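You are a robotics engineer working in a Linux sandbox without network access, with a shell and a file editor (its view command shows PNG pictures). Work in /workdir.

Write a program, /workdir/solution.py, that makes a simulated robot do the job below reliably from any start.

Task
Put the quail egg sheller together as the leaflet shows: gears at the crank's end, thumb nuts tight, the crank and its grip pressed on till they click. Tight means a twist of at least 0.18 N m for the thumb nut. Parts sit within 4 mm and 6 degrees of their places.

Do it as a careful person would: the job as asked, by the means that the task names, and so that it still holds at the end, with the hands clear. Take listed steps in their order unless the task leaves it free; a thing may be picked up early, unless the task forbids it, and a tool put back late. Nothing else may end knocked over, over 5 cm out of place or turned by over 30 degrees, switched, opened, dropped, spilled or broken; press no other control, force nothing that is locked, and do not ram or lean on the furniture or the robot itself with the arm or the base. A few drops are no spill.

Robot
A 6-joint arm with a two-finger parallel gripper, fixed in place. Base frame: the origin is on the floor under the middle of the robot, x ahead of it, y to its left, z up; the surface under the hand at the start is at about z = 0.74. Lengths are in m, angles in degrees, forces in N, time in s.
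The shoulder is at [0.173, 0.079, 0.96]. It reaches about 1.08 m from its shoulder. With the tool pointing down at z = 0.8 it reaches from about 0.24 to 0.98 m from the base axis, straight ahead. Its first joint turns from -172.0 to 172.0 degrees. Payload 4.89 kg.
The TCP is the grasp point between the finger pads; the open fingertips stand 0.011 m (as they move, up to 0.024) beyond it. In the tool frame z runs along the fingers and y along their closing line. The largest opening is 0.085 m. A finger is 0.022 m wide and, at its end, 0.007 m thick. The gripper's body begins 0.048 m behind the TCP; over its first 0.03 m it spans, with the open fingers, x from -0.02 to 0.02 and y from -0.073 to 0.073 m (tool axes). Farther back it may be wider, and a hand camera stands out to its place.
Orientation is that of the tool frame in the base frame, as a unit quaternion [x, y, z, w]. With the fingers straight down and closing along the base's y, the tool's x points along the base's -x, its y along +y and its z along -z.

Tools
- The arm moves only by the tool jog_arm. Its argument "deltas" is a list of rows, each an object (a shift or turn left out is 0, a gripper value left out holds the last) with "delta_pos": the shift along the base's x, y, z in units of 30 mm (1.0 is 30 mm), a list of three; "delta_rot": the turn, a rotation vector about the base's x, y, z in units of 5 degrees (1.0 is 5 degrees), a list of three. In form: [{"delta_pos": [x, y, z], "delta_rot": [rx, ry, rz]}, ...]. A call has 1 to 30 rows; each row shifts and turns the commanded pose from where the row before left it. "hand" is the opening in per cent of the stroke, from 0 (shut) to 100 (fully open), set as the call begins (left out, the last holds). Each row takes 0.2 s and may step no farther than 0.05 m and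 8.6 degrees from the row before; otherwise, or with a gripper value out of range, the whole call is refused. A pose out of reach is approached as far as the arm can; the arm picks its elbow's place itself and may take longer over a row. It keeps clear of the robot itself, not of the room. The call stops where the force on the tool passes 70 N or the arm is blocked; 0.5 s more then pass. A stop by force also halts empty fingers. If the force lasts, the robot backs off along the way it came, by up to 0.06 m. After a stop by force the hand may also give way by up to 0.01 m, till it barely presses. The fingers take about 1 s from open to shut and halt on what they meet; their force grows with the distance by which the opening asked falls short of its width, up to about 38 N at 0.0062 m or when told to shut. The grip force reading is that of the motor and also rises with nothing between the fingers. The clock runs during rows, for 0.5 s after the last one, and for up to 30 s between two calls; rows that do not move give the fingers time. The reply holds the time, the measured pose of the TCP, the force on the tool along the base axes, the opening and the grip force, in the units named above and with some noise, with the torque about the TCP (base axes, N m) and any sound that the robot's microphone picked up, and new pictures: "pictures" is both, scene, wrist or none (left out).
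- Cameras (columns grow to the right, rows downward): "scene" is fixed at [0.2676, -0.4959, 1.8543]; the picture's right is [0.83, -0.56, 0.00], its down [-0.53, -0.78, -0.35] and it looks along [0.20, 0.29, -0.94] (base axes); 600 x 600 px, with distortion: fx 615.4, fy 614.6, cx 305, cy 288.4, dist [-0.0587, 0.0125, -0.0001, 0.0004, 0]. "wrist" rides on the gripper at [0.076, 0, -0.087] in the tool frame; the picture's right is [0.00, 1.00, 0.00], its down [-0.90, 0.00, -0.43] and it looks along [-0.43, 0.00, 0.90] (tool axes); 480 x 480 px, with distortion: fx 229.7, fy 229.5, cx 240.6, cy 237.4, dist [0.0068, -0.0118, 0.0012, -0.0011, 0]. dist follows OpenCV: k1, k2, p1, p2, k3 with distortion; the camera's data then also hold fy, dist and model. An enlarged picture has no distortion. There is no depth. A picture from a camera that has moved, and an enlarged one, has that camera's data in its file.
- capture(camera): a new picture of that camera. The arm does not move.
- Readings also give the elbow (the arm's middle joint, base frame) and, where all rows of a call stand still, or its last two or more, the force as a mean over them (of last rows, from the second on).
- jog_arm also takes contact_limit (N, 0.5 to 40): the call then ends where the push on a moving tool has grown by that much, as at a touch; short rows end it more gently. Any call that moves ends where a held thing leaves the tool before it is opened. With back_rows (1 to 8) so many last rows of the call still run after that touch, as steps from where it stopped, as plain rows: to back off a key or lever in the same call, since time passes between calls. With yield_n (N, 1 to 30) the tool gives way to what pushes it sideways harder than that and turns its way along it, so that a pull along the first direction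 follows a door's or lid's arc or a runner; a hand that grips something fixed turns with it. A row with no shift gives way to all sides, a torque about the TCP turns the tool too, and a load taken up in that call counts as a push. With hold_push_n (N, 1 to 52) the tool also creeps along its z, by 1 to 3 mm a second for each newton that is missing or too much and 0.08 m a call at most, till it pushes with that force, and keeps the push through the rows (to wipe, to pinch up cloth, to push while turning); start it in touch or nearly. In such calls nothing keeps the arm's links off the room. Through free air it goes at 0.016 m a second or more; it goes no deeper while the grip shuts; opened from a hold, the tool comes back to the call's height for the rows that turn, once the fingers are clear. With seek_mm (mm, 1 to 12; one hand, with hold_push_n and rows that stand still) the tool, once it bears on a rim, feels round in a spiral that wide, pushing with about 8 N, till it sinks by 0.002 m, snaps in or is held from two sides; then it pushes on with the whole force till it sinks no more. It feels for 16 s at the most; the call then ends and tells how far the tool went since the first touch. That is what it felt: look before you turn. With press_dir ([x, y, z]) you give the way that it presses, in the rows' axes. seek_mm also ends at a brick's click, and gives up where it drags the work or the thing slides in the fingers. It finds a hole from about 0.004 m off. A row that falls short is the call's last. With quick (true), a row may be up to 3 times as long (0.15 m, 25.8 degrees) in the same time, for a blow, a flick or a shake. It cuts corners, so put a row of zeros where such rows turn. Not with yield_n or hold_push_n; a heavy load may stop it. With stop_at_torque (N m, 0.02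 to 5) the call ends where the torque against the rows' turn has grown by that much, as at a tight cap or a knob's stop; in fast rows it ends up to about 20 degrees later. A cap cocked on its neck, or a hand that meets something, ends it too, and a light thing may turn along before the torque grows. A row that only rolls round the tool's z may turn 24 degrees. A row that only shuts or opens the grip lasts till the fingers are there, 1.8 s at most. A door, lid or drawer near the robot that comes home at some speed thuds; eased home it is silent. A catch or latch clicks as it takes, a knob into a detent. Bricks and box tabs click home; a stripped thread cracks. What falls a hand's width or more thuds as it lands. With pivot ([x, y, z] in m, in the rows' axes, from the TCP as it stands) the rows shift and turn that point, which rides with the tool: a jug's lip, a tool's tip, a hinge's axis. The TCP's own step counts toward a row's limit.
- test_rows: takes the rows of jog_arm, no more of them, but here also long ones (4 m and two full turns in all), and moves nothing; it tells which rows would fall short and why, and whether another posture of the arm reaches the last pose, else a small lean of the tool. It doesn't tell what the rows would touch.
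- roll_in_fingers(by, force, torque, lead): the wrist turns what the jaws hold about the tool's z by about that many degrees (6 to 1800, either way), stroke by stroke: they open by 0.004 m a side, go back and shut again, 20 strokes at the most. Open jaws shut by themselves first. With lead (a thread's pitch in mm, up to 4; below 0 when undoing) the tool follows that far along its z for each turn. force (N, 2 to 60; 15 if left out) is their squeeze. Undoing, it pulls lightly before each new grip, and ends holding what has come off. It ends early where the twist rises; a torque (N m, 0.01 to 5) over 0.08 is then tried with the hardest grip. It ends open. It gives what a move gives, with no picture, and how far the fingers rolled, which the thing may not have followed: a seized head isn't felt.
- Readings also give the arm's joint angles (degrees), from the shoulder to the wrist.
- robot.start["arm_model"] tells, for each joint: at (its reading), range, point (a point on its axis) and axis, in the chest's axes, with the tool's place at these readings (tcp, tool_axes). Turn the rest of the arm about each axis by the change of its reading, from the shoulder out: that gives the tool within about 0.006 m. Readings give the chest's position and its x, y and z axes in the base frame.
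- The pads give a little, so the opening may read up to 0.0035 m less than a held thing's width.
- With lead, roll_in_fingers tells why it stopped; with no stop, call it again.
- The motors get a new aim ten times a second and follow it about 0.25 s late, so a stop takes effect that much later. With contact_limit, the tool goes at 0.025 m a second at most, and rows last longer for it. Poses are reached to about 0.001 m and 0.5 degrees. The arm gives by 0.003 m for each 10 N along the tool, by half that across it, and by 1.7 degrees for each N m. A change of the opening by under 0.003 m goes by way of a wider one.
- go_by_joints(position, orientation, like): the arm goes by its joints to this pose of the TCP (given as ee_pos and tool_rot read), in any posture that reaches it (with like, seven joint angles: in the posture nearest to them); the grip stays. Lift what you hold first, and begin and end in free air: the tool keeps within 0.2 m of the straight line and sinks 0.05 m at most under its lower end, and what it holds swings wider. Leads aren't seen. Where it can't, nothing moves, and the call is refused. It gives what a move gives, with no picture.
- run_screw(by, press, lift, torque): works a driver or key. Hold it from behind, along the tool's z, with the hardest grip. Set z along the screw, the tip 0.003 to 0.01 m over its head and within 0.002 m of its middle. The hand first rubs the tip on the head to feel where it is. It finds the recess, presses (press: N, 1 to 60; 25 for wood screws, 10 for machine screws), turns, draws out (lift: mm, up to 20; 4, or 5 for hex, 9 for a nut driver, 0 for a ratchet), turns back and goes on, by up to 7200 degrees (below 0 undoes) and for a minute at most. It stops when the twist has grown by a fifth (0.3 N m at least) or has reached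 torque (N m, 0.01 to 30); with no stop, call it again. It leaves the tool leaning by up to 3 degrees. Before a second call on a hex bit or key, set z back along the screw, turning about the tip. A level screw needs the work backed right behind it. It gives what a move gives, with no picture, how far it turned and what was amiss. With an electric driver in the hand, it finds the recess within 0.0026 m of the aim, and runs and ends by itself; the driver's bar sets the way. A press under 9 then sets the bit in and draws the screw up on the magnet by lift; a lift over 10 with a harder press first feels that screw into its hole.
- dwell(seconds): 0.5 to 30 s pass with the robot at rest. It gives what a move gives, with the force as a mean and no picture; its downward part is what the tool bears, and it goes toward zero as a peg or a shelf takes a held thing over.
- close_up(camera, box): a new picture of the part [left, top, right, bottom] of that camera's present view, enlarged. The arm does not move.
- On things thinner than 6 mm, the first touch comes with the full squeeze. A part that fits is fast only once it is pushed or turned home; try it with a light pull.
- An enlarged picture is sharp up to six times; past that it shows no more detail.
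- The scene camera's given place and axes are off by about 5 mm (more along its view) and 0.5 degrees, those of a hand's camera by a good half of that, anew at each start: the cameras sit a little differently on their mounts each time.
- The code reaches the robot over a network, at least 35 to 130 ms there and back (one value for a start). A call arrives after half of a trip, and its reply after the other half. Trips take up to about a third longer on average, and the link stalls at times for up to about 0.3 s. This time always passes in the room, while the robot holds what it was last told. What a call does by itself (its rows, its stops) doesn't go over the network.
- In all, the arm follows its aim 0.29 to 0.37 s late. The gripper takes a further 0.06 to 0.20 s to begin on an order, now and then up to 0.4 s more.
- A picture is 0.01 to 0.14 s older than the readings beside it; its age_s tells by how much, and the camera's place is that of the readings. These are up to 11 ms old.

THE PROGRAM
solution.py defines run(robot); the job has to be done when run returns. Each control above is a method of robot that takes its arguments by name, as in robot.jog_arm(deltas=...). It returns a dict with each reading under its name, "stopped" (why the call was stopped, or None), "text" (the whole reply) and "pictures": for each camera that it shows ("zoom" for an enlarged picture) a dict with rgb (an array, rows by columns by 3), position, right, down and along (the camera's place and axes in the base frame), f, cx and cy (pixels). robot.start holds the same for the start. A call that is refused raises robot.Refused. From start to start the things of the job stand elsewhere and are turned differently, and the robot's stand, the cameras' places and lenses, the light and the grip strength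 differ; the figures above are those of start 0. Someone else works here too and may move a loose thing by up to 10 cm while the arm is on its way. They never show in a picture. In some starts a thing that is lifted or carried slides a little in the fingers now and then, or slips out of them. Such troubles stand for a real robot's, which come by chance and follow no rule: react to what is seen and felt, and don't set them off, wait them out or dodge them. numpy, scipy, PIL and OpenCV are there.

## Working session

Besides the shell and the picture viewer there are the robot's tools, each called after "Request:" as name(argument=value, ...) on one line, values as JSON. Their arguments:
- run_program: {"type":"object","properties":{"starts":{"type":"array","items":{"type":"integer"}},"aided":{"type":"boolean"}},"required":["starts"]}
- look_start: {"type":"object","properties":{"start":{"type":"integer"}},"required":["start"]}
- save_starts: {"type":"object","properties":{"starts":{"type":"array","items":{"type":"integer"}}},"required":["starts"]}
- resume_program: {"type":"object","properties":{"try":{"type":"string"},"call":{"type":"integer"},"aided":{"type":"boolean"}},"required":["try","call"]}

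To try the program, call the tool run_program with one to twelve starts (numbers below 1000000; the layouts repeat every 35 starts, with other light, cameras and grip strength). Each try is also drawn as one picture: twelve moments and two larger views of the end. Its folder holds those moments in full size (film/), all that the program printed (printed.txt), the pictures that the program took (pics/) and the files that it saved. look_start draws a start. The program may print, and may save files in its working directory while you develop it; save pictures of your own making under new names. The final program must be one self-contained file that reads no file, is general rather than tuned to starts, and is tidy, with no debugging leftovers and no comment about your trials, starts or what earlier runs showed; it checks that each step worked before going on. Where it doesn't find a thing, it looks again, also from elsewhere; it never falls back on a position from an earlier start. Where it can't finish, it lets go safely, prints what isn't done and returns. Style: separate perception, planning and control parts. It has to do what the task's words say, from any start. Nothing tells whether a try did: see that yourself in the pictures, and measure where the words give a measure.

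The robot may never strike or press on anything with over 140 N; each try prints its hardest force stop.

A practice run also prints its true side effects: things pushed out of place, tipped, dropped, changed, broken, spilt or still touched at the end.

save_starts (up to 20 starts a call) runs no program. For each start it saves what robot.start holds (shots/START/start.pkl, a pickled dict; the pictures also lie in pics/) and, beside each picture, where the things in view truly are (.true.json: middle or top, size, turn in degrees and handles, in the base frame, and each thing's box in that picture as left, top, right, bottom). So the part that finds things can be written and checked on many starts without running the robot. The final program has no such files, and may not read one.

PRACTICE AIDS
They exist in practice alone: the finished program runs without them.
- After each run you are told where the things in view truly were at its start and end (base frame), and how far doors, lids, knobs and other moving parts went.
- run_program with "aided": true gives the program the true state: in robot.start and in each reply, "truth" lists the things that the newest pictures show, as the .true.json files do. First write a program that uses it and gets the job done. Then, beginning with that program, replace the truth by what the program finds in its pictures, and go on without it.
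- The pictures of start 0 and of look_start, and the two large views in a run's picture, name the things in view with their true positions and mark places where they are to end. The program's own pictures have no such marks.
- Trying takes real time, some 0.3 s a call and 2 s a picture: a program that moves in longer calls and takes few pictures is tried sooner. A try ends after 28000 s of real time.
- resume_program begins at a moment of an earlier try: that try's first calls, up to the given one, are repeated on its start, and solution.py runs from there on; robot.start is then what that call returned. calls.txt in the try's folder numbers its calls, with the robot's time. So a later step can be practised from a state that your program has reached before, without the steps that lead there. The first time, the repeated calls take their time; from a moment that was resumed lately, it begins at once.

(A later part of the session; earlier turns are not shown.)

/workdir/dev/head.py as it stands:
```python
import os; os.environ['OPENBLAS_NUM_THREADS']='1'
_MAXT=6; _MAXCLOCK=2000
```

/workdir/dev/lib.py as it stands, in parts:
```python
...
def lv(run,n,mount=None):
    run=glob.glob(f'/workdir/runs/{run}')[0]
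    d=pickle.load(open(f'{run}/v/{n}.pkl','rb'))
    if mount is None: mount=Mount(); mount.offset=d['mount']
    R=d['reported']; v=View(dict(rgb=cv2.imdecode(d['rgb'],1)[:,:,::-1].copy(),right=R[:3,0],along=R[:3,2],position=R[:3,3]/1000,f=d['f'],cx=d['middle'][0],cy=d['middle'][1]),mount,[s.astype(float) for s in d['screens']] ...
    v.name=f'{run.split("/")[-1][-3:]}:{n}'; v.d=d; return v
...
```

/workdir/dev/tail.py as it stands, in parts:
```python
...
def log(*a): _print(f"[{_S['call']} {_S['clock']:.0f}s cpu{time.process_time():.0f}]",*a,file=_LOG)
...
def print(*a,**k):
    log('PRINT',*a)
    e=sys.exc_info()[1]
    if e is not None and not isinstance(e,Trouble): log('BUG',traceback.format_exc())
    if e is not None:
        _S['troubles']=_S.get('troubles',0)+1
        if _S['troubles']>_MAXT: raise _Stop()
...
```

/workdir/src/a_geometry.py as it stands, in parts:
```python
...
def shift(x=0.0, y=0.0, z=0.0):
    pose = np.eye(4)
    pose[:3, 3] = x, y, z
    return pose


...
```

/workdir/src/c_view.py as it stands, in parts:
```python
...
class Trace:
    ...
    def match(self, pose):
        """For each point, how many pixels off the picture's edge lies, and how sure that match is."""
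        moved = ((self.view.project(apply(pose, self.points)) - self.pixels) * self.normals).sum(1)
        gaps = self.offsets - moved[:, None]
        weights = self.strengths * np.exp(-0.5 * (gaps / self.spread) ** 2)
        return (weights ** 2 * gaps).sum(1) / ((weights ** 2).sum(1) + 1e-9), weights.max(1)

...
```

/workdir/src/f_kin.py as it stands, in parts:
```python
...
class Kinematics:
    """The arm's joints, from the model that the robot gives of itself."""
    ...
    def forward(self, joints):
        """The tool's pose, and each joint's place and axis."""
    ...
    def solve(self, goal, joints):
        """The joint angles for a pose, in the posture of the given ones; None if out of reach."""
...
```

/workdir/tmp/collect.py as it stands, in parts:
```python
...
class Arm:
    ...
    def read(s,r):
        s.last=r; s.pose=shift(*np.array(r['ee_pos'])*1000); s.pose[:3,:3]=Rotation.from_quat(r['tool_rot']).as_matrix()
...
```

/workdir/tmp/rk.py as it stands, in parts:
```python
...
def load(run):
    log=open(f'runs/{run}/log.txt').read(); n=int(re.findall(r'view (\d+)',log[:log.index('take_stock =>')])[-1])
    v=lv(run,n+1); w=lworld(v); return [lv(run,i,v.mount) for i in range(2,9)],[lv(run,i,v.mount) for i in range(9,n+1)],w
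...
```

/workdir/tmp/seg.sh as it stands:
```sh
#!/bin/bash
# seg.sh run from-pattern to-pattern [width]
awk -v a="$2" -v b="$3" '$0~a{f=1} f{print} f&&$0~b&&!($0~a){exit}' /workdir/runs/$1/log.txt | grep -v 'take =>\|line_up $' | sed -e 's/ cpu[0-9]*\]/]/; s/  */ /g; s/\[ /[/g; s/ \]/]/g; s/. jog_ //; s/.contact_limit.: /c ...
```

View /workdir/tmp/m.png

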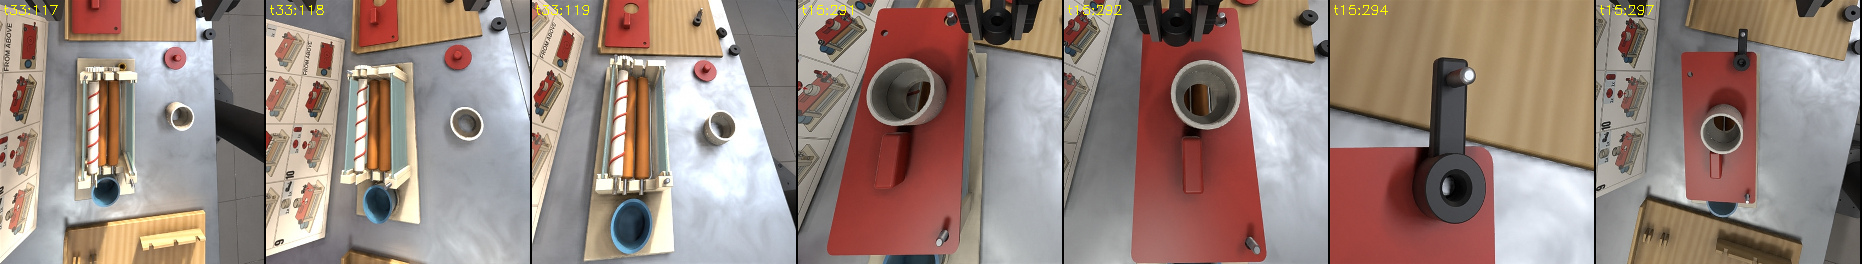

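```bash
cd /workdir && tmp/seg.sh 017_start15 "STAGE catcher" "OK catcher" 175 | grep -B1 -A1 "TOUCH\|to_seat" | grep -v "^--\|study" | cut -c1-175 | head -34; tmp/seg.sh 017_start15 "STAGE crank" "examine 130 sheller" 150 | grep -v "examine\|study" | awk '{print}' | cut -c1-140 | head -48
```

```text
[39 108s] 4 [0.9 0. 0.] {cl6} -> [481.2 -284.4 816.2] F [-0.1 0.2 -0.3] T [0.02,-0.01,0.01] gap 54.5 j-57.3 
[40 113s] 24 [0.4 -0.2 -50.8] {cl4} -> [482.2 -284.9 777.4] F [0.5 -0.7 0.7] T [-0.01,0.0,-0.01] gap 54.5 j-57.2 row 21: TOUCH
[40 113s] lower => True catcher calls 2 off [-0.4 0.1 -0.]
[55 137s] to_seat => width 55 gcost 2.0 [474.9 -279.4 772.8] lean[-11. -54.4] yaw 10 open 73 rise 0 cost 5.3 -> [612.1 -160.3 798.5] lean[-29.4 -5.8] yaw 101 open 67 rise 0 co
[56 142s] 11 [-61.6 10. -155.8] {'hand': 85.88} -> [440.9 -273. 795.8] F [-0.8 0.5 -0.1] T [-0.01,0.0,-0.01] gap 73.2 j-74.3 
[103 201s] to_seat => width 55 gcost 2.0 [475.1 -279.4 772.9] lean[-10.9 -54.4] yaw 10 open 73 rise 0 cost 5.4 -> [612. -160.3 798.4] lean[-29.4 -5.8] yaw 101 open 67 rise 0 c
[104 206s] 11 [-61.6 9.9 -155.8] {'hand': 85.88} -> [442.6 -272.8 796.1] F [-0.4 0.3 1.] T [-0.01,-0.01,-0.01] gap 73.3 j-73.7 
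[151 263s] to_seat => width 55 gcost 2.0 [475.1 -279.3 772.9] lean[-11.3 -54.4] yaw -170 open 73 rise 0 cost 5.7 -> [611.9 -160.3 798.4] lean[-29.4 -5.9] yaw -79 open 67 rise 
[152 272s] 30 [-61.6 10.3 -139.3] {'hand': 85.88} -> [441.5 -271.6 813.3] F [0.2 0.4 0.3] T [0.04,0.0,0.02] gap 73.2 j105.8 
[200 335s] to_seat => width 55 gcost 2.0 [474.9 -279.3 773.1] lean[-11.2 -54.4] yaw -170 open 73 rise 0 cost 5.7 -> [611.9 -160.3 798.3] lean[-29.4 -5.9] yaw -79 open 67 rise 
[201 344s] 30 [-61.9 9.1 -139.2] {'hand': 85.88} -> [441.8 -273.1 812.2] F [0.7 0.6 -0.4] T [0.0,-0.02,-0.02] gap 73.4 j105.7 
[249 406s] to_seat => width 55 gcost 2.0 [475. -279.5 773.2] lean[-9.4 -54.2] yaw -171 open 73 rise 0 cost 5.1 -> [611.9 -160.5 798.2] lean[-29.4 -5.9] yaw -79 open 67 rise 0 
[250 416s] 30 [-61.5 9. -140.1] {'hand': 85.88} -> [441.6 -274.1 812.3] F [-0.2 0.8 -0.4] T [0.03,-0.02,0.03] gap 73.3 j105.9 
[298 480s] to_seat => width 55 gcost 2.0 [474.9 -280.1 773.1] lean[-5.2 -53.8] yaw 4 open 73 rise 0 cost 5.3 -> [611.9 -160.3 798.2] lean[-29.4 -5.9] yaw 101 open 67 rise 0 co
[299 484s] 10 [-61.6 5.1 -155.] {'hand': 85.88} -> [441.6 -277. 798.2] F [0. 0. -0.5] T [-0.02,-0.02,0.05] gap 73.5 j-73.1 
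[311 505s] 4 [0.5 0.8 0.] {cl6} -> [612.7 -160.1 833.4] F [-0. -0.1 -0.1] T [0.03,0.0,0.04] gap 54.4 j-123.9 
[312 510s] 17 [0. 0.2 -35.] {cl4} -> [612.8 -159.2 800.3] F [-0.6 -0.3 0.3] T [0.02,0.0,-0.02] gap 54.4 j-123.8 row 17: TOUCH
[312 510s] lower => True catcher calls 2 off [0. 0.1 1.4]
[719 1283s] PRINT STAGE crank 1
[720 1293s] 28 [42.2 81.5 -119.3] {'hand': 85.41} -> [553.1 -590.4 810.8] F [-0.1 -0.1 -0.1] T [-0.02,0.05,0.01] gap 73.1 j130.7 
[722 1295s] 4 [-8.8 -0.3 -15.6] {cl5} -> [545.1 -590.9 795.6] F [0.2 0.6 0.] T [0.03,0.0,0.02] gap 73.1 j130.3 
[723 1297s] 10 [-12.1 -0.2 -20.9] {cl5} -> [532.7 -591.4 773.7] F [-0.1 -0.1 0.1] T [-0.04,0.02,-0.04] gap 73.1 j129.8 
[724 1300s] 1 [0. 0. 0.] {'hand': 0.0} -> [533.1 -591.2 773.9] F [0.1 -0.1 0.2] T [-0.02,0.01,0.0] gap 54.8 j129.8 
[725 1301s] 5 [0. 0. 20.] {cl9} -> [533. -591.3 794.] F [0. -0.6 -0.6] T [0.02,0.02,-0.06] gap 54.8 j129.8 
[725 1301s] put_down [503.3 -398.2 763.4] lean[45.6 39.3] yaw -57 open 67 rise 0 cost 9.8
[726 1308s] 30 [-29.8 193.6 9.7] -> [502.7 -398.3 803.1] F [-0.5 0. 0.2] T [-0.02,0.01,-0.01] gap 54.8 j6.0 
[727 1308s] look_at_held => crank q0.79 change [0.5 -0.4 -0.] r[0.1 0.1 0.1] true-est [0.8 -0.4 0.2] tilt 90 yaw 37.0
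[727 1308s] lower to [503.4 -397.7 763.4] ((5,),-12,3)
[728 1310s] 4 [0.4 0.1 0.] {cl6} -> [503.7 -397.9 803.4] F [0. 0.1 -0.2] T [0.03,-0.03,0.0] gap 54.8 j5.6 
[729 1315s] 23 [-0.1 0.1 -52.3] {cl4} -> [503.4 -397.9 763.6] F [0. -0.2 1.3] T [0.02,-0.02,0.0] gap 54.8 j5.5 row 19: TOUCH
[729 1315s] lower => True crank calls 2 off [-0. -0.2 0.2]
[730 1316s] 1 [0. 0. 0.] {'hand': 78.35} -> [503.4 -397.9 763.6] F [0.3 0.1 0.1] T [-0.01,-0.02,-0.06] gap 66.7 j5.5 
[731 1318s] 6 [16.9 -19.7 15.] {cl10} -> [519.9 -417.4 778.1] F [-0.4 -0.3 0.2] T [0.01,-0.01,-0.01] gap 66.7 j5.6 
[731 1318s] do ======== crank
[732 1320s] 5 [0. 0. 92.9] -> [519.9 -417.4 871.7] F [-0.2 0.2 -0.1] T [-0.04,-0.03,-0.02] gap 66.7 j5.6 
[733 1322s] 8 [55.1 -104.3 89.1] {'hand': 100.0} -> [574.9 -521.3 960.4] F [-0.4 0. -0.3] T [-0.04,0.01,0.0] gap 85.5 j0.4 
[735 1325s] 7 [2.5 152.6 35.9] {'hand': 100.0} -> [577.2 -369.3 997.] F [0.5 0.2 0.2] T [-0.03,0.02,0.01] gap 85.5 j18.1 
[737 1327s] 7 [-136.4 -78.5 2.2] {'hand': 100.0} -> [440.6 -448.4 999.3] F [0. 0.8 -0.5] T [-0.01,-0.03,0.0] gap 85.5 j-14.7 
[739 1342s] 3 [29.9 1.2 -74.6] {'hand': 100.0} -> [470.1 -447. 923.8] F [0.3 -0.4 0.5] T [0.0,-0.02,0.02] gap 85.5 j-12.8 
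[741 1345s] 7 [94. 53.8 -3.1] {'hand': 100.0} -> [565.3 -392.4 921.7] F [-0.1 0.6 0.] T [0.01,-0.01,-0.01] gap 85.5 j14.7 
[743 1347s] 7 [-2.5 -103.3 -35.5] {'hand': 100.0} -> [562.4 -496.6 886.6] F [0.5 0.2 0.7] T [-0.01,-0.02,-0.01] gap 85.5 j-0.6 
[744 1347s] to_seat => None
[744 1347s] to_free_place => width 54.6 gcost 4.0 [500.3 -393.1 768.3] lean[20.7 22.4] yaw -55 open 73 rise 0 cost 3.1 -> [483.4 -390. 772.8
[745 1356s] 9 [-46.6 88.5 -81.2] {'hand': 85.41} -> [515.1 -408.1 805.2] F [0. 0. -0.2] T [0.01,-0.02,-0.01] gap 73.1 j3.6 
[747 1357s] 4 [-6.6 6.1 -15.6] {cl5} -> [509.8 -401.8 789.5] F [-1.2 0.3 -0.1] T [0.03,-0.03,0.01] gap 73.1 j3.6 
[748 1360s] 10 [-9. 8.4 -20.8] {cl5} -> [500.3 -393.8 768.2] F [-0.1 0.3 0.] T [-0.01,-0.02,0.01] gap 73.1 j3.4 
[749 1362s] 1 [0. 0. 0.] {'hand': 0.0} -> [500.3 -393.9 768.2] F [-0.1 -0.1 0.2] T [-0.01,-0.01,0.0] gap 54.7 j3.4 
[750 1364s] 5 [0. 0. 20.] {cl9} -> [500.4 -393.7 788.6] F [0.2 -0.2 0.3] T [0.03,0.01,-0.02] gap 54.7 j3.4 
[750 1364s] put_down [483.4 -390. 772.8] lean[-0. -22.] yaw -0 open 67 rise 0 cost 22.1
[751 1368s] 19 [-16.6 3.6 24.7] -> [483.9 -388.7 813.3] F [0.2 -0.3 -0.7] T [0.05,0.0,0.01] gap 54.7 j-62.6 
[752 1368s] look_at_held => crank q0.82 change [0.5 0.2 -0.] r[0.4 -0.1 -0.3] true-est [0.3 -0.5 -0.8] tilt 38 yaw 90.0
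[752 1368s] lower to [484.2 -390.3 773.3] ((5,),-12,3)
[753 1371s] 4 [0.5 -0.4 0.] {cl6} -> [484. -389.8 813.3] F [0. -0.1 -0.2] T [0.01,-0.01,0.04] gap 54.7 j-62.7 
[754 1375s] 22 [0.1 -0.1 -51.9] {cl4} -> [484.4 -389.9 772.5] F [0.1 0. 0.1] T [0.0,-0.02,-0.03] gap 54.7 j-62.7 row 19: TOUCH
[754 1375s] lower => True crank calls 2 off [0.2 0.4 -0.8]
[755 1376s] 1 [0. 0. 0.] {'hand': 78.35} -> [484.4 -389.8 772.5] F [0.1 0. 0.1] T [0.02,0.01,0.01] gap 66.9 j-62.7 
[756 1378s] 6 [-11.2 -0.2 27.8] {cl10} -> [472.8 -390.3 800.8] F [-0.7 0.9 0.9] T [-0.03,-0.02,0.01] gap 66.9 j-64.0 
[757 1379s] 1 [0. 0. 1.5] -> [472.7 -390.1 801.9] F [0.6 -0.5 0.1] T [0.01,0.02,0.02] gap 66.9 j-64.0 
[758 1382s] 7 [25.7 0.2 139.6] {'hand': 100.0} -> [497.7 -388.8 942.1] F [-0.7 0. 0.7] T [-0.03,-0.01,0.01] gap 85.3 j-59.4 
[760 1384s] 6 [95.2 -50.3 -36.7] {'hand': 100.0} -> [593.8 -440.2 904.9] F [0.4 0.1 -0.3] T [0.01,0.0,0.01] gap 85.3 j-51.7 
[762 1386s] 7 [10.7 118.9 56.3] {'hand': 100.0} -> [604.7 -321.4 962.1] F [-0.1 -0.6 0.] T [-0.03,0.01,-0.04] gap 85.3 j-31.8 
[763 1386s] to_seat => width 21.6 gcost 0.0 [486.5 -406.2 767.5] lean[-0. -0.] yaw 87 open 40 rise 0 cost 2.3 -> [628. -406.6 889.1] lean[0.
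[764 1393s] 19 [-118. -84.9 -151.8] {'hand': 46.59} -> [486. -406.3 809.2] F [-0.2 -0.6 -0.7] T [-0.03,0.0,-0.02] gap 39.2 j-144.3 
[766 1394s] 4 [-0.1 -0.1 -18.] {cl5} -> [485.8 -405.7 791.2] F [-1.3 -0.1 -0.7] T [0.03,0.04,-0.02] gap 39.2 j-144.3 
[767 1397s] 10 [0.2 -0.2 -23.9] {cl5} -> [485.9 -405.9 767.5] F [0.6 0.2 1.2] T [-0.01,-0.01,0.04] gap 39.2 j-144.3 
[768 1398s] 1 [0. 0. 0.] {'hand': 0.0} -> [485.9 -405.9 767.6] F [-0.3 0. 0.1] T [-0.04,-0.02,0.03] gap 20.9 j-144.3 
```

```bash
cd /workdir && tmp/seg.sh 017_start15 "STAGE catcher" "OK catcher" 330 | grep -B4 "met something" | grep -v "^--\|study\|to_seat" | head -16;  tmp/seg.sh 017_start29 "= second roller" "met something" 260 | tail -7; grep -h "jog_ " runs/01[567]_*/log.txt | grep -o "j-\?[0-9.]* [a-z].*" | cut -d' ' -f2- | sed -e 's/[0-9.]\+/N/g' | sort | uniq -c | sort -rn | cut -c1-250 | head -20
```

```text
[58 144s] 4 [14.4 -2.8 -10.1] {cl5} -> [455.4 -275.6 785.6] F [-0.5 0. -0.8] T [0.03,-0.01,0.04] gap 73.2 j-70.7 
[59 147s] 10 [19.4 -3.8 -13.4] {cl5} -> [455.4 -276.6 785.6] F [1.4 0. -0.5] T [0.01,0.0,-0.03] gap 73.2 j-71.5 
[60 148s] 3 [0 0 0] -> [455.4 -276.6 785.6] F [0.1 -0.1 0.] T [0.0,-0.02,-0.01] gap 73.2 j-71.5 
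[61 149s] 3 [-24.2 4.7 17.1] -> [432. -270.8 802.7] F [0. -0.3 -0.4] T [0.0,-0.01,0.02] gap 73.2 j-77.6 
[61 149s] PRINT catcher: the fingers met something on the way to the catcher
[106 208s] 4 [14.2 -2.9 -10.1] {cl5} -> [456.6 -276.2 786.3] F [0.4 -0.4 -1.] T [0.0,-0.01,-0.02] gap 73.3 j-70.2 
[107 210s] 10 [19.1 -3.7 -13.5] {cl5} -> [456.5 -276.3 785.9] F [-0.1 0.2 -0.5] T [0.0,-0.01,-0.02] gap 73.3 j-70.2 
[108 212s] 3 [0 0 0] -> [456.5 -276.3 785.9] F [-0.3 -0.1 -0.] T [-0.03,-0.01,0.0] gap 73.3 j-70.2 
[109 213s] 3 [-24.2 5. 17.] -> [433.4 -271.3 803.6] F [-0.7 -0.6 0.6] T [0.01,-0.01,0.0] gap 73.3 j-76.8 
[109 213s] PRINT catcher: the fingers met something on the way to the catcher
[155 275s] 4 [14.6 -3. -10.1] {cl5} -> [455.5 -274.4 787.6] F [0. -0.4 -0.9] T [0.02,0.01,-0.02] gap 73.2 j109.4 
[156 277s] 10 [19.5 -4.3 -13.9] {cl5} -> [455.3 -274.5 787.7] F [0.7 0.3 -0.1] T [0.02,0.01,-0.05] gap 73.2 j109.4 
[157 279s] 3 [0 0 0] -> [455.4 -274.5 787.7] F [-0.2 -0. 0.3] T [-0.02,0.03,-0.01] gap 73.2 j109.4 
[158 280s] 4 [-24.2 5.1 17.] -> [431.6 -270.2 804.6] F [-1. -0.2 -1.1] T [-0.01,0.0,0.0] gap 73.2 j103.1 
[158 280s] PRINT catcher: the fingers met something on the way to the catcher
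[204 347s] 4 [14.8 -2.9 -10.] {cl5} -> [456. -275.7 786.4] F [0. 0. -0.1] T [-0.01,-0.01,-0.01] gap 73.4 j109.2 
[131 259s] study => True roller q0.76 c[433.1 171.1 770.6] yaw -90.0 up[-0.1 -7.7 56.8] true-est [-0.1 -0.1 0.4] tilt 0 yaw -90.0
[131 259s] to_seat => width 22 gcost 0.6 [430.4 171.1 791.1] lean[0.1 -7.3] yaw -90 open 40 rise 0 cost 1.6 -> [547.7 -140.2 803.7] lean[-38.5 -10.9] yaw 16 open 34 rise 3 cost 5.6
[132 267s] 17 [-6.2 -57.1 -151.5] {'hand': 47.06} -> [423.8 171.2 832.7] F [-0.6 0.3 0.] T [0.02,-0.02,0.0] gap 40.3 j96.2 
[134 268s] 4 [2.4 0.1 -17.8] {cl5} -> [427.3 170.7 813.7] F [0.3 0.8 0.1] T [0.0,-0.01,0.0] gap 40.3 j96.0 
[135 271s] 10 [3.1 0.2 -23.5] {cl5} -> [429.7 168.3 792.3] F [-0.1 0.1 -0.3] T [0.03,-0.01,-0.01] gap 40.3 j95.6 
[136 272s] 3 [-3.8 -0.1 29.8] -> [426.4 172. 820.3] F [0.1 -0.1 0.] T [-0.03,-0.01,0.03] gap 40.3 j96.2 
[136 272s] PRINT second roller: the fingers met something on the way to the roller
    853 row N: TOUCH
     65 heard: snap
     10 row N: the held thing left the tool; the commanded pose is now the measured one
      2 heard: thud | row N: the held thing left the tool; the commanded pose is now the measured one
      1 the tool went since the first touch: [N, -N, -N] | heard: snap | row N: it sank and bears again, or is held from two sides; the commanded pose is now the measured one
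      1 out of reach, approached as far as the arm can: row N (row N: the arm would meet the robot's body; short by N m and N degrees)
      1 heard: thud, thud
      1 heard: thud
```

```bash
cd /workdir && sed -n 57,63p runs/017_start15/calls.txt | cut -c1-300; python - <<'E'
exec(open('dev/lib.py').read())
import re
L=open('runs/017_start15/log.txt').read().split('\n')
for i,l in enumerate(L):
    if re.match(r'\[(30[0-4]) ',l): print(l[:220])
for n in (25,71,140):
    v=lv('017_start15',n); print(n,v.d['call'],v.d['joints'])
K=Kinematics(pickle.load(open('shots/15/start.pkl','rb'))); print(K.limits.T)
v=lv('017_start15',25)
for d in (0,18,42):
    j=K.solve(v.d['tool']@shift(z=d),v.d['joints']); print(d,j); print(K.forward(j)[1].round().tolist())
E
grep -h "out of reach" runs/01[567]_*/log.txt | cut -c1-250; grep -l "out of reach" runs/01[567]_*/log.txt; grep -c "jog_ 3 \[0 0 0\]" runs/01[67]_*/log.txt | tr '\n' ' '
```

```text
57 142.6 s close_up
58 144.1 s jog_arm
59 146.8 s jog_arm
60 148.1 s jog_arm
61 149.4 s jog_arm
62 150.7 s jog_arm
63 153.8 s jog_arm
[300 484s cpu118] take => view 140
[301 486s cpu118]   . jog_ 4 [ 14.5  -1.5 -10.6] {'contact_limit': 5} -> [ 455.9 -278.4  787.8] F [ 0.   0.  -0.5] T [-0.01, 0.02, 0.0] gap 73.5 j-69.2 
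[302 488s cpu118]   . jog_ 10 [ 19.3  -1.8 -14.3] {'contact_limit': 5} -> [ 474.3 -280.2  773.7] F [ 0.6 -0.3  0. ] T [0.02, 0.02, 0.0] gap 73.5 j-64.8 
[303 491s cpu118]   . jog_ 1 [0. 0. 0.] {'hand': 0.0} -> [ 474.3 -280.2  773.7] F [-0.2 -0.1  0.1] T [0.0, -0.03, 0.0] gap 54.4 j-64.8 
[304 492s cpu118]   . jog_ 5 [ 0.  0. 20.] {'contact_limit': 9} -> [ 474.2 -280.3  794.1] F [-0.4 -0.4  0.2] T [0.03, 0.04, -0.01] gap 54.4 j-64.8 
25 57 [-78.1  46.  152.8 228.7  41.1 -74.3]
71 154 [-78.   46.5 152.9 229.8  41.  105.8]
140 300 [-79.   39.1 151.5 211.8  39.1 -73.1]
[[-170.  -95.    2.  -66. -170. -175.]
 [ 170.  112.  164.  273.  170.  175.]]
0 [-78.1  46.  152.8 228.7  41.1 -74.3]
[[60.0, 0.0, 960.0], [195.0, 29.0, 960.0], [130.0, -298.0, 1255.0], [104.0, -174.0, 884.0], [228.0, -148.0, 884.0], [327.0, -249.0, 877.0]]
18 [-75.3   48.33 149.83 230.59  42.57 -70.81]
[[60.0, 0.0, 960.0], [193.0, 35.0, 960.0], [147.0, -305.0, 1243.0], [116.0, -187.0, 870.0], [239.0, -155.0, 870.0], [341.0, -253.0, 867.0]]
42 [-71.85  51.14 145.99 232.58  44.49 -66.65]
[[60.0, 0.0, 960.0], [191.0, 43.0, 960.0], [170.0, -312.0, 1227.0], [134.0, -202.0, 852.0], [255.0, -163.0, 852.0], [360.0, -257.0, 853.0]]
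[350 702s cpu118]   . jog_ 9 [ -29.9   47.6 -144.7] {'hand': 84.71} -> [ 446.3 -179.4  829.8] F [-0.2 -0.6  0.4] T [-0.01, 0.0, 0.01] gap 72.0 j-24.9 out of reach, approached as far as the arm can: row 5 (row 5: the arm would meet the robot's body; s
runs/017_start30/log.txt
runs/016_start10/log.txt:19 runs/016_start11/log.txt:0 runs/016_start12/log.txt:26 runs/016_start13/log.txt:26 runs/016_start14/log.txt:26 runs/016_start15/log.txt:0 runs/016_start18/log.txt:28 runs/016_start4/log.txt:0 runs/016_start5/log.txt:26 runs/016_start6/log.txt:26 runs/016_start8/log.txt:2 runs/016_start9/log.txt:26 runs/017_start15/log.txt:10 runs/017_start19/log.txt:16 runs/017_start22/log.txt:0 runs/017_start24/log.txt:2 runs/017_start26/log.txt:7 runs/017_start28/log.txt:1 runs/017_start29/log.txt:11 runs/017_start30/log.txt:2 runs/017_start31/log.txt:5 runs/017_start32/log.txt:1 runs/017_start33/log.txt:5 runs/017_start8/log.txt:0 
```

```bash
cd /workdir; ls; wc -l src/*.py; cat build.sh; cat dev/ed.py
```

```text
build.sh
data
dev
old
pics
runs
shots
solution.py
src
start0
tmp
   199 src/a_geometry.py
   161 src/b_shapes.py
   101 src/b_tkinds.py
   209 src/c_view.py
   324 src/d_search.py
    71 src/e_eye.py
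   173 src/f_kin.py
   301 src/g_grasp.py
   286 src/h_arm.py
   337 src/i_job.py
  2162 total
#!/bin/bash
cd /workdir
if [ "$1" = final ]; then cat src/*.py > solution.py; else cat dev/head.py src/*.py dev/tail.py $1 > solution.py; fi
python -m py_compile solution.py && rm -rf __pycache__ && wc -l solution.py
def sub(f,a,b):
    f=f if '/' in f else next(__import__('glob').iglob(f'/workdir/src/{f}*.py'))
    s=open(f).read(); assert s.count(a)==1,(f,s.count(a),a); open(f,'w').write(s.replace(a,b))
def between(f,a,b,new):
    f=f if '/' in f else next(__import__('glob').iglob(f'/workdir/src/{f}*.py'))
    s=open(f).read(); i=s.index(a); j=s.index(b,i+1) if b else len(s); open(f,'w').write(s[:i]+new+s[j:])
```

```bash
cd /workdir; cat src/i_job.py
```

```text
# ==================================================================================================
# The job
# ==================================================================================================

SURE = 0.42                     # the quality from which a thing counts as seen
TIGHTENING = 0.24               # N m: the twist given to a nut, which has to bear 0.18
PITCH = 1.0                     # of the studs' thread
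OUTLOOKS = ((576, 0), (620, 110), (520, -110))
TROUBLES = (Trouble, ValueError, IndexError, cv2.error)


class Scout:
    """Moves the camera about to find things, and keeps the world up to date."""

    def __init__(self, hand):
        self.hand, self.arm, self.world = hand, hand.arm, hand.world
        self.mirages = []       # things that seemed to be there from afar, and were not

    def overview(self, x, sideways):
        """Pictures of the whole table from high above."""
        views, places = [], np.array([-520, -180, 160]) + sideways
        for y in places if self.arm.pose[1, 3] < places[1] else places[::-1]:
            for pitch, lefts in ((0, (0, 7 / 16)), (-25, (7 / 32,)))[:2 if y == places[1] else 1]:
                tool = tool_pose((x, y, self.world.table + 493), 0, pitch)
                while self.arm.kinematics.posture(tool) is None and tool[0, 3] > 400:
                    tool[:2, 3] *= 0.97
                self.hand.go(tool, FULL_GAP)
                screens = [apply(self.arm.pose, screen) for screen in self.hand.screens()]
                views += [self.hand.eye.take((left, 0), 9 / 16, screens) for left in lefts]
        return views

    def chart(self, views, kind=None):
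        if kind and kind.name == "leaflet":
            return Chart(views, (550, -500), (1100, 200), self.world.table, 4, kind.shape.radius)
        return Chart(views, (270, -850), (920, 420), self.world.table, 3, 200)

    def first_look(self):
        """Finds the frame, calibrates the camera on it, and then finds all the other things."""
        world = self.world
        self.arm.line(shift(z=max(world.table + 400 - self.arm.pose[2, 3], 0)) @ self.arm.aim, opening=FULL_GAP)
        for outlook in OUTLOOKS:
            views = self.overview(*outlook)
            if not world.seated:
                frames = spot(self.chart(views), views, KINDS["frame"], [], 1)[:2]
                frame = next((frame for frame in frames if self.calibrate(frame, views)), None)
                if frame is None:
                    continue
                world.things, world.seated = [frame], {"frame": frame}
            self.take_stock(views)
            seen = [thing.kind for thing in world.things if thing.quality >= SURE or not thing.kind.level]
            if all(seen.count(kind) == kind.count for kind in KINDS.values() if kind.long):
                break
        if not world.seated:
            raise Trouble("the sheller's frame is not to be seen")

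    def calibrate(self, frame, views):
        """Finds how the camera sits, and the table's height, from views of the frame; gives whether it could."""
        poses = []
        for yaw, pitch, aside in ((-90, 0, 0.3), (0, 24, 0), (0, -28, 0), (90, 0, 0.3), (90, 0, -0.3), (-90, 0, -0.3)):
            tool = tool_pose((0, 0, 0), yaw + heading(frame.centre), pitch)
            tool = shift(*frame.centre - apply(tool @ CAMERA_IN_TOOL, 330 * unit([aside, -0.35, 1]))) @ tool
            tool[2, 3] = max(tool[2, 3], self.world.table + 300)
            if self.arm.kinematics.posture(tool) is not None:
                poses.append(tool)
        near, mount = self.hand.visit(poses, frame.points, 20), self.hand.eye.mount
        frame.pose = refine(views + near, frame.kind.shape, frame.pose, spreads=(5, 4, 3, 2, 1, 0.5, 0.3),
                            count=500, mount=mount)
        frame.quality = quality(near, frame.kind, frame.pose)
        if frame.quality < SURE:
            mount.offset = np.eye(4)
            return False
        self.world.table = apply(frame.pose, (-22, 0, 0))[2]
        frame.pose = shift(*frame.pose[:2, 3], self.world.table) @ turn(Z * heading(frame.pose[:3, 0]))
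        return True

    def take_stock(self, views, thorough=()):
        """Keeps the loose things that the views bear out, and searches the views for the others."""
        world, chart = self.world, self.chart(views)
        for thing in world.without(*world.seated.values()):
            again = confirm(views, thing.kind, [thing.pose], world.without(thing), world.table)
            if not (thing.quality >= SURE if thing.kind.level else again and again[0].quality > 0.3):
                world.things.remove(thing)
        for kind in KINDS.values():
            wanted = kind.count - len(world.all(kind.name))
            if wanted:
                mirages = [thing for thing in self.mirages if thing.kind is kind]
                found = spot(self.chart(views, kind) if kind.name == "leaflet" else chart, views, kind, world.things,
                             wanted + len(mirages), kind.name in thorough)
                found.sort(key=lambda thing: sum(length(thing.centre - other.centre) < 15 for other in mirages))
                world.things += [thing for thing in found if thing.quality > 0.2][:wanted]
        world.stale = False

    def study(self, thing):
        """Looks closely at a thing, and round it if it is gone, to learn just how it lies; gives whether it could."""
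        world = self.world
        for reach in (20, 130, 20)[not thing.quality:]:
            views = self.hand.look_round(thing, reach + 10)
            found = examine(views, thing, world.without(thing), world.table, reach)
            if found.quality >= (SURE if reach == 20 else 0.25):
                thing.pose, thing.quality = found.pose, found.quality
                if reach == 20:
                    return True
            elif reach > 20:
                break
        return False

    def find(self, step):
        """A loose part for a step, looking again and from elsewhere if need be."""
        world = self.world

        def urgency(thing):
            """A fallen part comes first, then one by the seat, then the nearer one, but of the panes the rear one."""
            away = length(thing.centre - step.seat(world)[:3, 3]) > 90
            return bool(thing.quality), away, -thing.centre[0] if thing.kind.thin else thing.centre[0]

        for outlook in (None, *OUTLOOKS)[world.stale:]:
            if outlook:
                views = self.overview(*outlook)
                self.look_at_sheller()
                self.take_stock(views, [step.kind])
            thing = min(world.loose(step.kind), key=urgency, default=None)
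            if thing and self.study(thing):
                return thing
            if thing:
                world.things.remove(thing)
                self.mirages.append(thing)
        raise Trouble(f"the {step.kind} is not to be found")

    def track_sheller(self, views):
        """Brings the sheller's pose up to date; gives how far it has moved."""
        world, sheller = self.world, self.world.sheller()
        shape, screens = sheller.kind.shape, screens_near(sheller, world.without(*world.seated.values()))
        pose = refine(views, shape, sheller.pose, screens, LEVEL, count=1000)
        sheller.quality = support(views, shape, pose, screens, count=1000)
        if sheller.quality < SURE:
            found = examine(views, sheller, [], world.table, 130)
            if found.quality > sheller.quality:
                pose, sheller.quality = refine(views, shape, found.pose, screens, LEVEL, count=1000), found.quality
        world.frame.quality = sheller.quality
        if sheller.quality < 0.3:
            world.stale = True
            raise Trouble("the sheller is not where it was")
        world.move_sheller(pose)
        return length(apply(pose, shape.corners) - apply(sheller.pose, shape.corners)).max()

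    def look_at_sheller(self):
        """Views of the whole sheller, whose pose is brought up to date."""
        self.track_sheller(self.hand.look_round(self.world.frame, 110))
        views = self.hand.look_round(self.world.frame, 45)
        self.track_sheller(views)
        return views

    def line_up(self, step, views):
        """From just over its seat, measures the held part and what it goes on; gives whether that is still there."""
        world, view = self.world, self.hand.look_at_held()
        sheller, base = world.sheller(), world.seated[step.base]
        if view.shows(sheller.points[:400]).mean() < 0.1 and world.held.kind.long:
            return True
        pose = refine([view], sheller.kind.shape, sheller.pose, (), Doubt((0.5, 0.5, 0.1), (0.02, 0.02, 0.05)),
                      (1, 0.5, 0.3), 1000)
        if support([view], sheller.kind.shape, pose, spread=0.8, count=1000) < 0.2:
            return False
        if base is world.frame:
            world.move_sheller(blend(sheller.pose, pose, 0.5))
        else:
            pose = refine([*views, view, view], base.kind.shape, base.pose, screens_near(base, world.without()),
                          Doubt((1, 1, 0.2), (0.3, 0.3, 3)), (1, 0.5, 0.3))
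            base.pose = base.kind.nearest_like(pose, base.pose)
        return True


class Fitter:
    """Puts the parts in their places, one step after the other."""

    def __init__(self, hand, scout):
        self.hand, self.scout = hand, scout
        self.arm, self.world, self.planner = hand.arm, hand.world, hand.planner
        self.spoilt = []        # the grasps already tried in this step
        self.shifted = []       # and the neighbours already moved out of the way

    def do(self, step):
        """Fits one part, trying again after whatever goes wrong."""
        self.spoilt, self.shifted, troubled = [], [], False
        for _ in range(12):
            try:
                if troubled:
                    self.scout.look_at_sheller()
                thing, troubled = self.scout.find(step), False
                if self.fit(step, thing):
                    self.world.seated[step.name] = thing
                    return
            except TROUBLES as trouble:
                print(f"{step.name}: {trouble}")
                self.hand.let_go()
                troubled = True
        raise Trouble(f"the {step.name} could not be fitted")

    def fit(self, step, thing):
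        """Brings a part to its seat, or else a move nearer to that; gives whether it sits."""
        hand, kind, seat = self.hand, thing.kind, step.seat(self.world)
        if not step.finish and np.less(kind.apart(thing.pose, seat), (3, 5)).all():
            thing.pose = kind.nearest_like(thing.pose, seat)
            return True
        reaches = self.planner.to_seat(thing, step, self.spoilt)
        if reaches is None:
            self.make_way(step, thing)
            return False
        reach, there = reaches[0], inverse(seat) @ thing.pose
        self.spoilt.append(reach.grasp)
        hand.take(thing, reach)
        started = length(there[:2, 3]) < 6 and there[2, 3] < step.gates[0] - 4 and there[2, 2] > 0.98
        if not (step.finish and started):
            hand.lift()
            reach = self.insert(step, reaches[1])
        fast = self.screw() if step.finish == "screw" else self.click(step) if step.finish == "click" else True
        hand.release(max(reach.opening, self.arm.gap))
        if not self.sits(step, thing, hand.look_round(thing, 20)):
            raise Trouble("it does not sit in its place")
        if not fast:
            raise Trouble("it is not fast yet")
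        return True

    def insert(self, step, reach):
        """Carries the held part to the sheller and lowers it till it is guided; gives the reach that it took."""
        hand, world, held = self.hand, self.world, self.world.held
        for _ in range(4):
            sheller = world.sheller()
            above = sheller.points[:, 2].max() + 12 - apply(reach.tool, hand.body())[:, 2].min()
            poses = self.planner.side_views(shift(z=above) @ reach.tool, hand.body(), hand.screens(), sheller)
            views = hand.visit(poses, sheller.points, 30)
            moved = self.scout.track_sheller(views)
            reach = self.replan(step, reach)
            if moved > 15:
                continue
            hand.go(shift(z=step.gates[0] + 26) @ reach.tool)
            if not self.scout.line_up(step, views):
                continue
            reach = self.replan(step, reach)
            if hand.lower(reach.tool, step.gates, reach.rise or (4 if step.finish else -1.5), step.guided):
                return reach
            if held.kind.thin:
                break
            hand.lift()
        raise Trouble("it does not go in")

    def replan(self, step, reach):
        """The reach to the seat for the part as it now lies in the fingers."""
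        reach = self.planner.seat_site(self.world.held, step, reach.pose).best(self.hand.grasp)
        if reach is None:
            raise Trouble("it cannot be fitted as it lies in the fingers")
        return reach

    def screw(self):
        """Runs the held nut down; gives whether a fresh grip with the tightening twist then hardly turns it."""
        for _ in range(10):
            stopped = self.arm.roll(1800, torque=TIGHTENING, lead=PITCH)
            if "torque asked" in stopped and self.arm.rolled < 20:
                return True
            if "nothing" in stopped:
                break
        return False

    def click(self, step):
        """Presses the held part on; gives whether it clicked, or is home already."""
        arm, hand, kind = self.arm, self.hand, self.world.held.kind
        tool = kind.nearest_like(step.seat(self.world), arm.pose @ hand.hold) @ inverse(hand.hold)
        if turned(tool, arm.aim) > 2:
            arm.line(shift(z=arm.aim[2, 3] - tool[2, 3]) @ tool, 1, contact_limit=10)
        for force in (8, 14, 20, 24):
            stuck = force > 8 and arm.pose[2, 3] - tool[2, 3] > step.gates[0] - 3
            if arm.press(force, **({"seek_mm": 3} if stuck else {})):
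                return True
            if arm.pose[2, 3] - tool[2, 3] < -4:
                break
        return abs(arm.pose[2, 3] - tool[2, 3]) < 3

    def sits(self, step, thing, views):
        """Whether the views show a part in its place; its pose is brought up to date."""
        kind, seat = thing.kind, step.seat(self.world)
        seen = on_seat(views, kind, seat, thing.pose, screens_near(thing, self.world.without()))
        thing.pose, thing.quality = kind.nearest_like(seen.pose, seat), seen.quality
        return thing.quality > 0.35 and np.less(kind.apart(thing.pose, seat), (3, 4)).all()

    def make_way(self, step, thing):
        """Lays a part that cannot be fitted as it lies down in a better way, or takes a neighbour away from it."""
        world, skin = self.world, cKDTree(thing.points)
        for holder in world.all(thing.kind.holder) if thing.kind.props else ():
            self.scout.study(holder)
        gaps = {other: skin.query(other.points[:200])[0].min()
                for other in world.without(thing, *world.seated.values(), *self.shifted)
                if not (other.kind.level or other.kind.holder)}
        for other in [thing] + sorted((other for other in gaps if gaps[other] < 60), key=gaps.get):
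            if other is thing:
                reaches = self.planner.to_free_place(thing, self.spoilt, step)
            else:
                reaches = self.scout.study(other) and self.planner.to_free_place(other, self.spoilt)
            if reaches:
                self.spoilt.append(reaches[0].grasp)
                self.hand.take(other, reaches[0])
                self.hand.lift()
                self.hand.put_down(reaches[1])
                self.shifted.append(other)
                return
        world.stale = True
        raise Trouble("there is no way to take hold of it")

    def inspect(self, steps):
        """Looks the finished sheller over, and fits again any outer part that is no longer in its place."""
        views = self.scout.look_at_sheller()
        for top in (step for step in steps if step.kind in ("catcher", "stopper", "grip")):
            thing = self.world.seated[top.name]
            if not self.sits(top, thing, views) and not self.sits(top, thing, self.hand.look_round(thing, 20)):
                again = [step for step in steps if step.name in (top.base, top.name)]
                for step in again:
                    del self.world.seated[step.name]
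                for step in again:
                    self.do(step)


def run(robot):
    hand = Hand(robot)
    scout, steps = Scout(hand), leaflet_steps(1)
    fitter = Fitter(hand, scout)
    try:
        scout.first_look()
        steps = leaflet_steps(1 if hand.world.frame.pose[0, 1] > 0 else -1)
        for step in steps:
            fitter.do(step)
        fitter.inspect(steps)
        print("The sheller is put together.")
    except TROUBLES as trouble:
        hand.let_go()
        hand.withdraw()
        missing = [step.name for step in steps if step.name not in hand.world.seated]
        print(f"Stopped: {trouble}. Not done: {', '.join(missing) or 'the last look at the sheller'}.")
```

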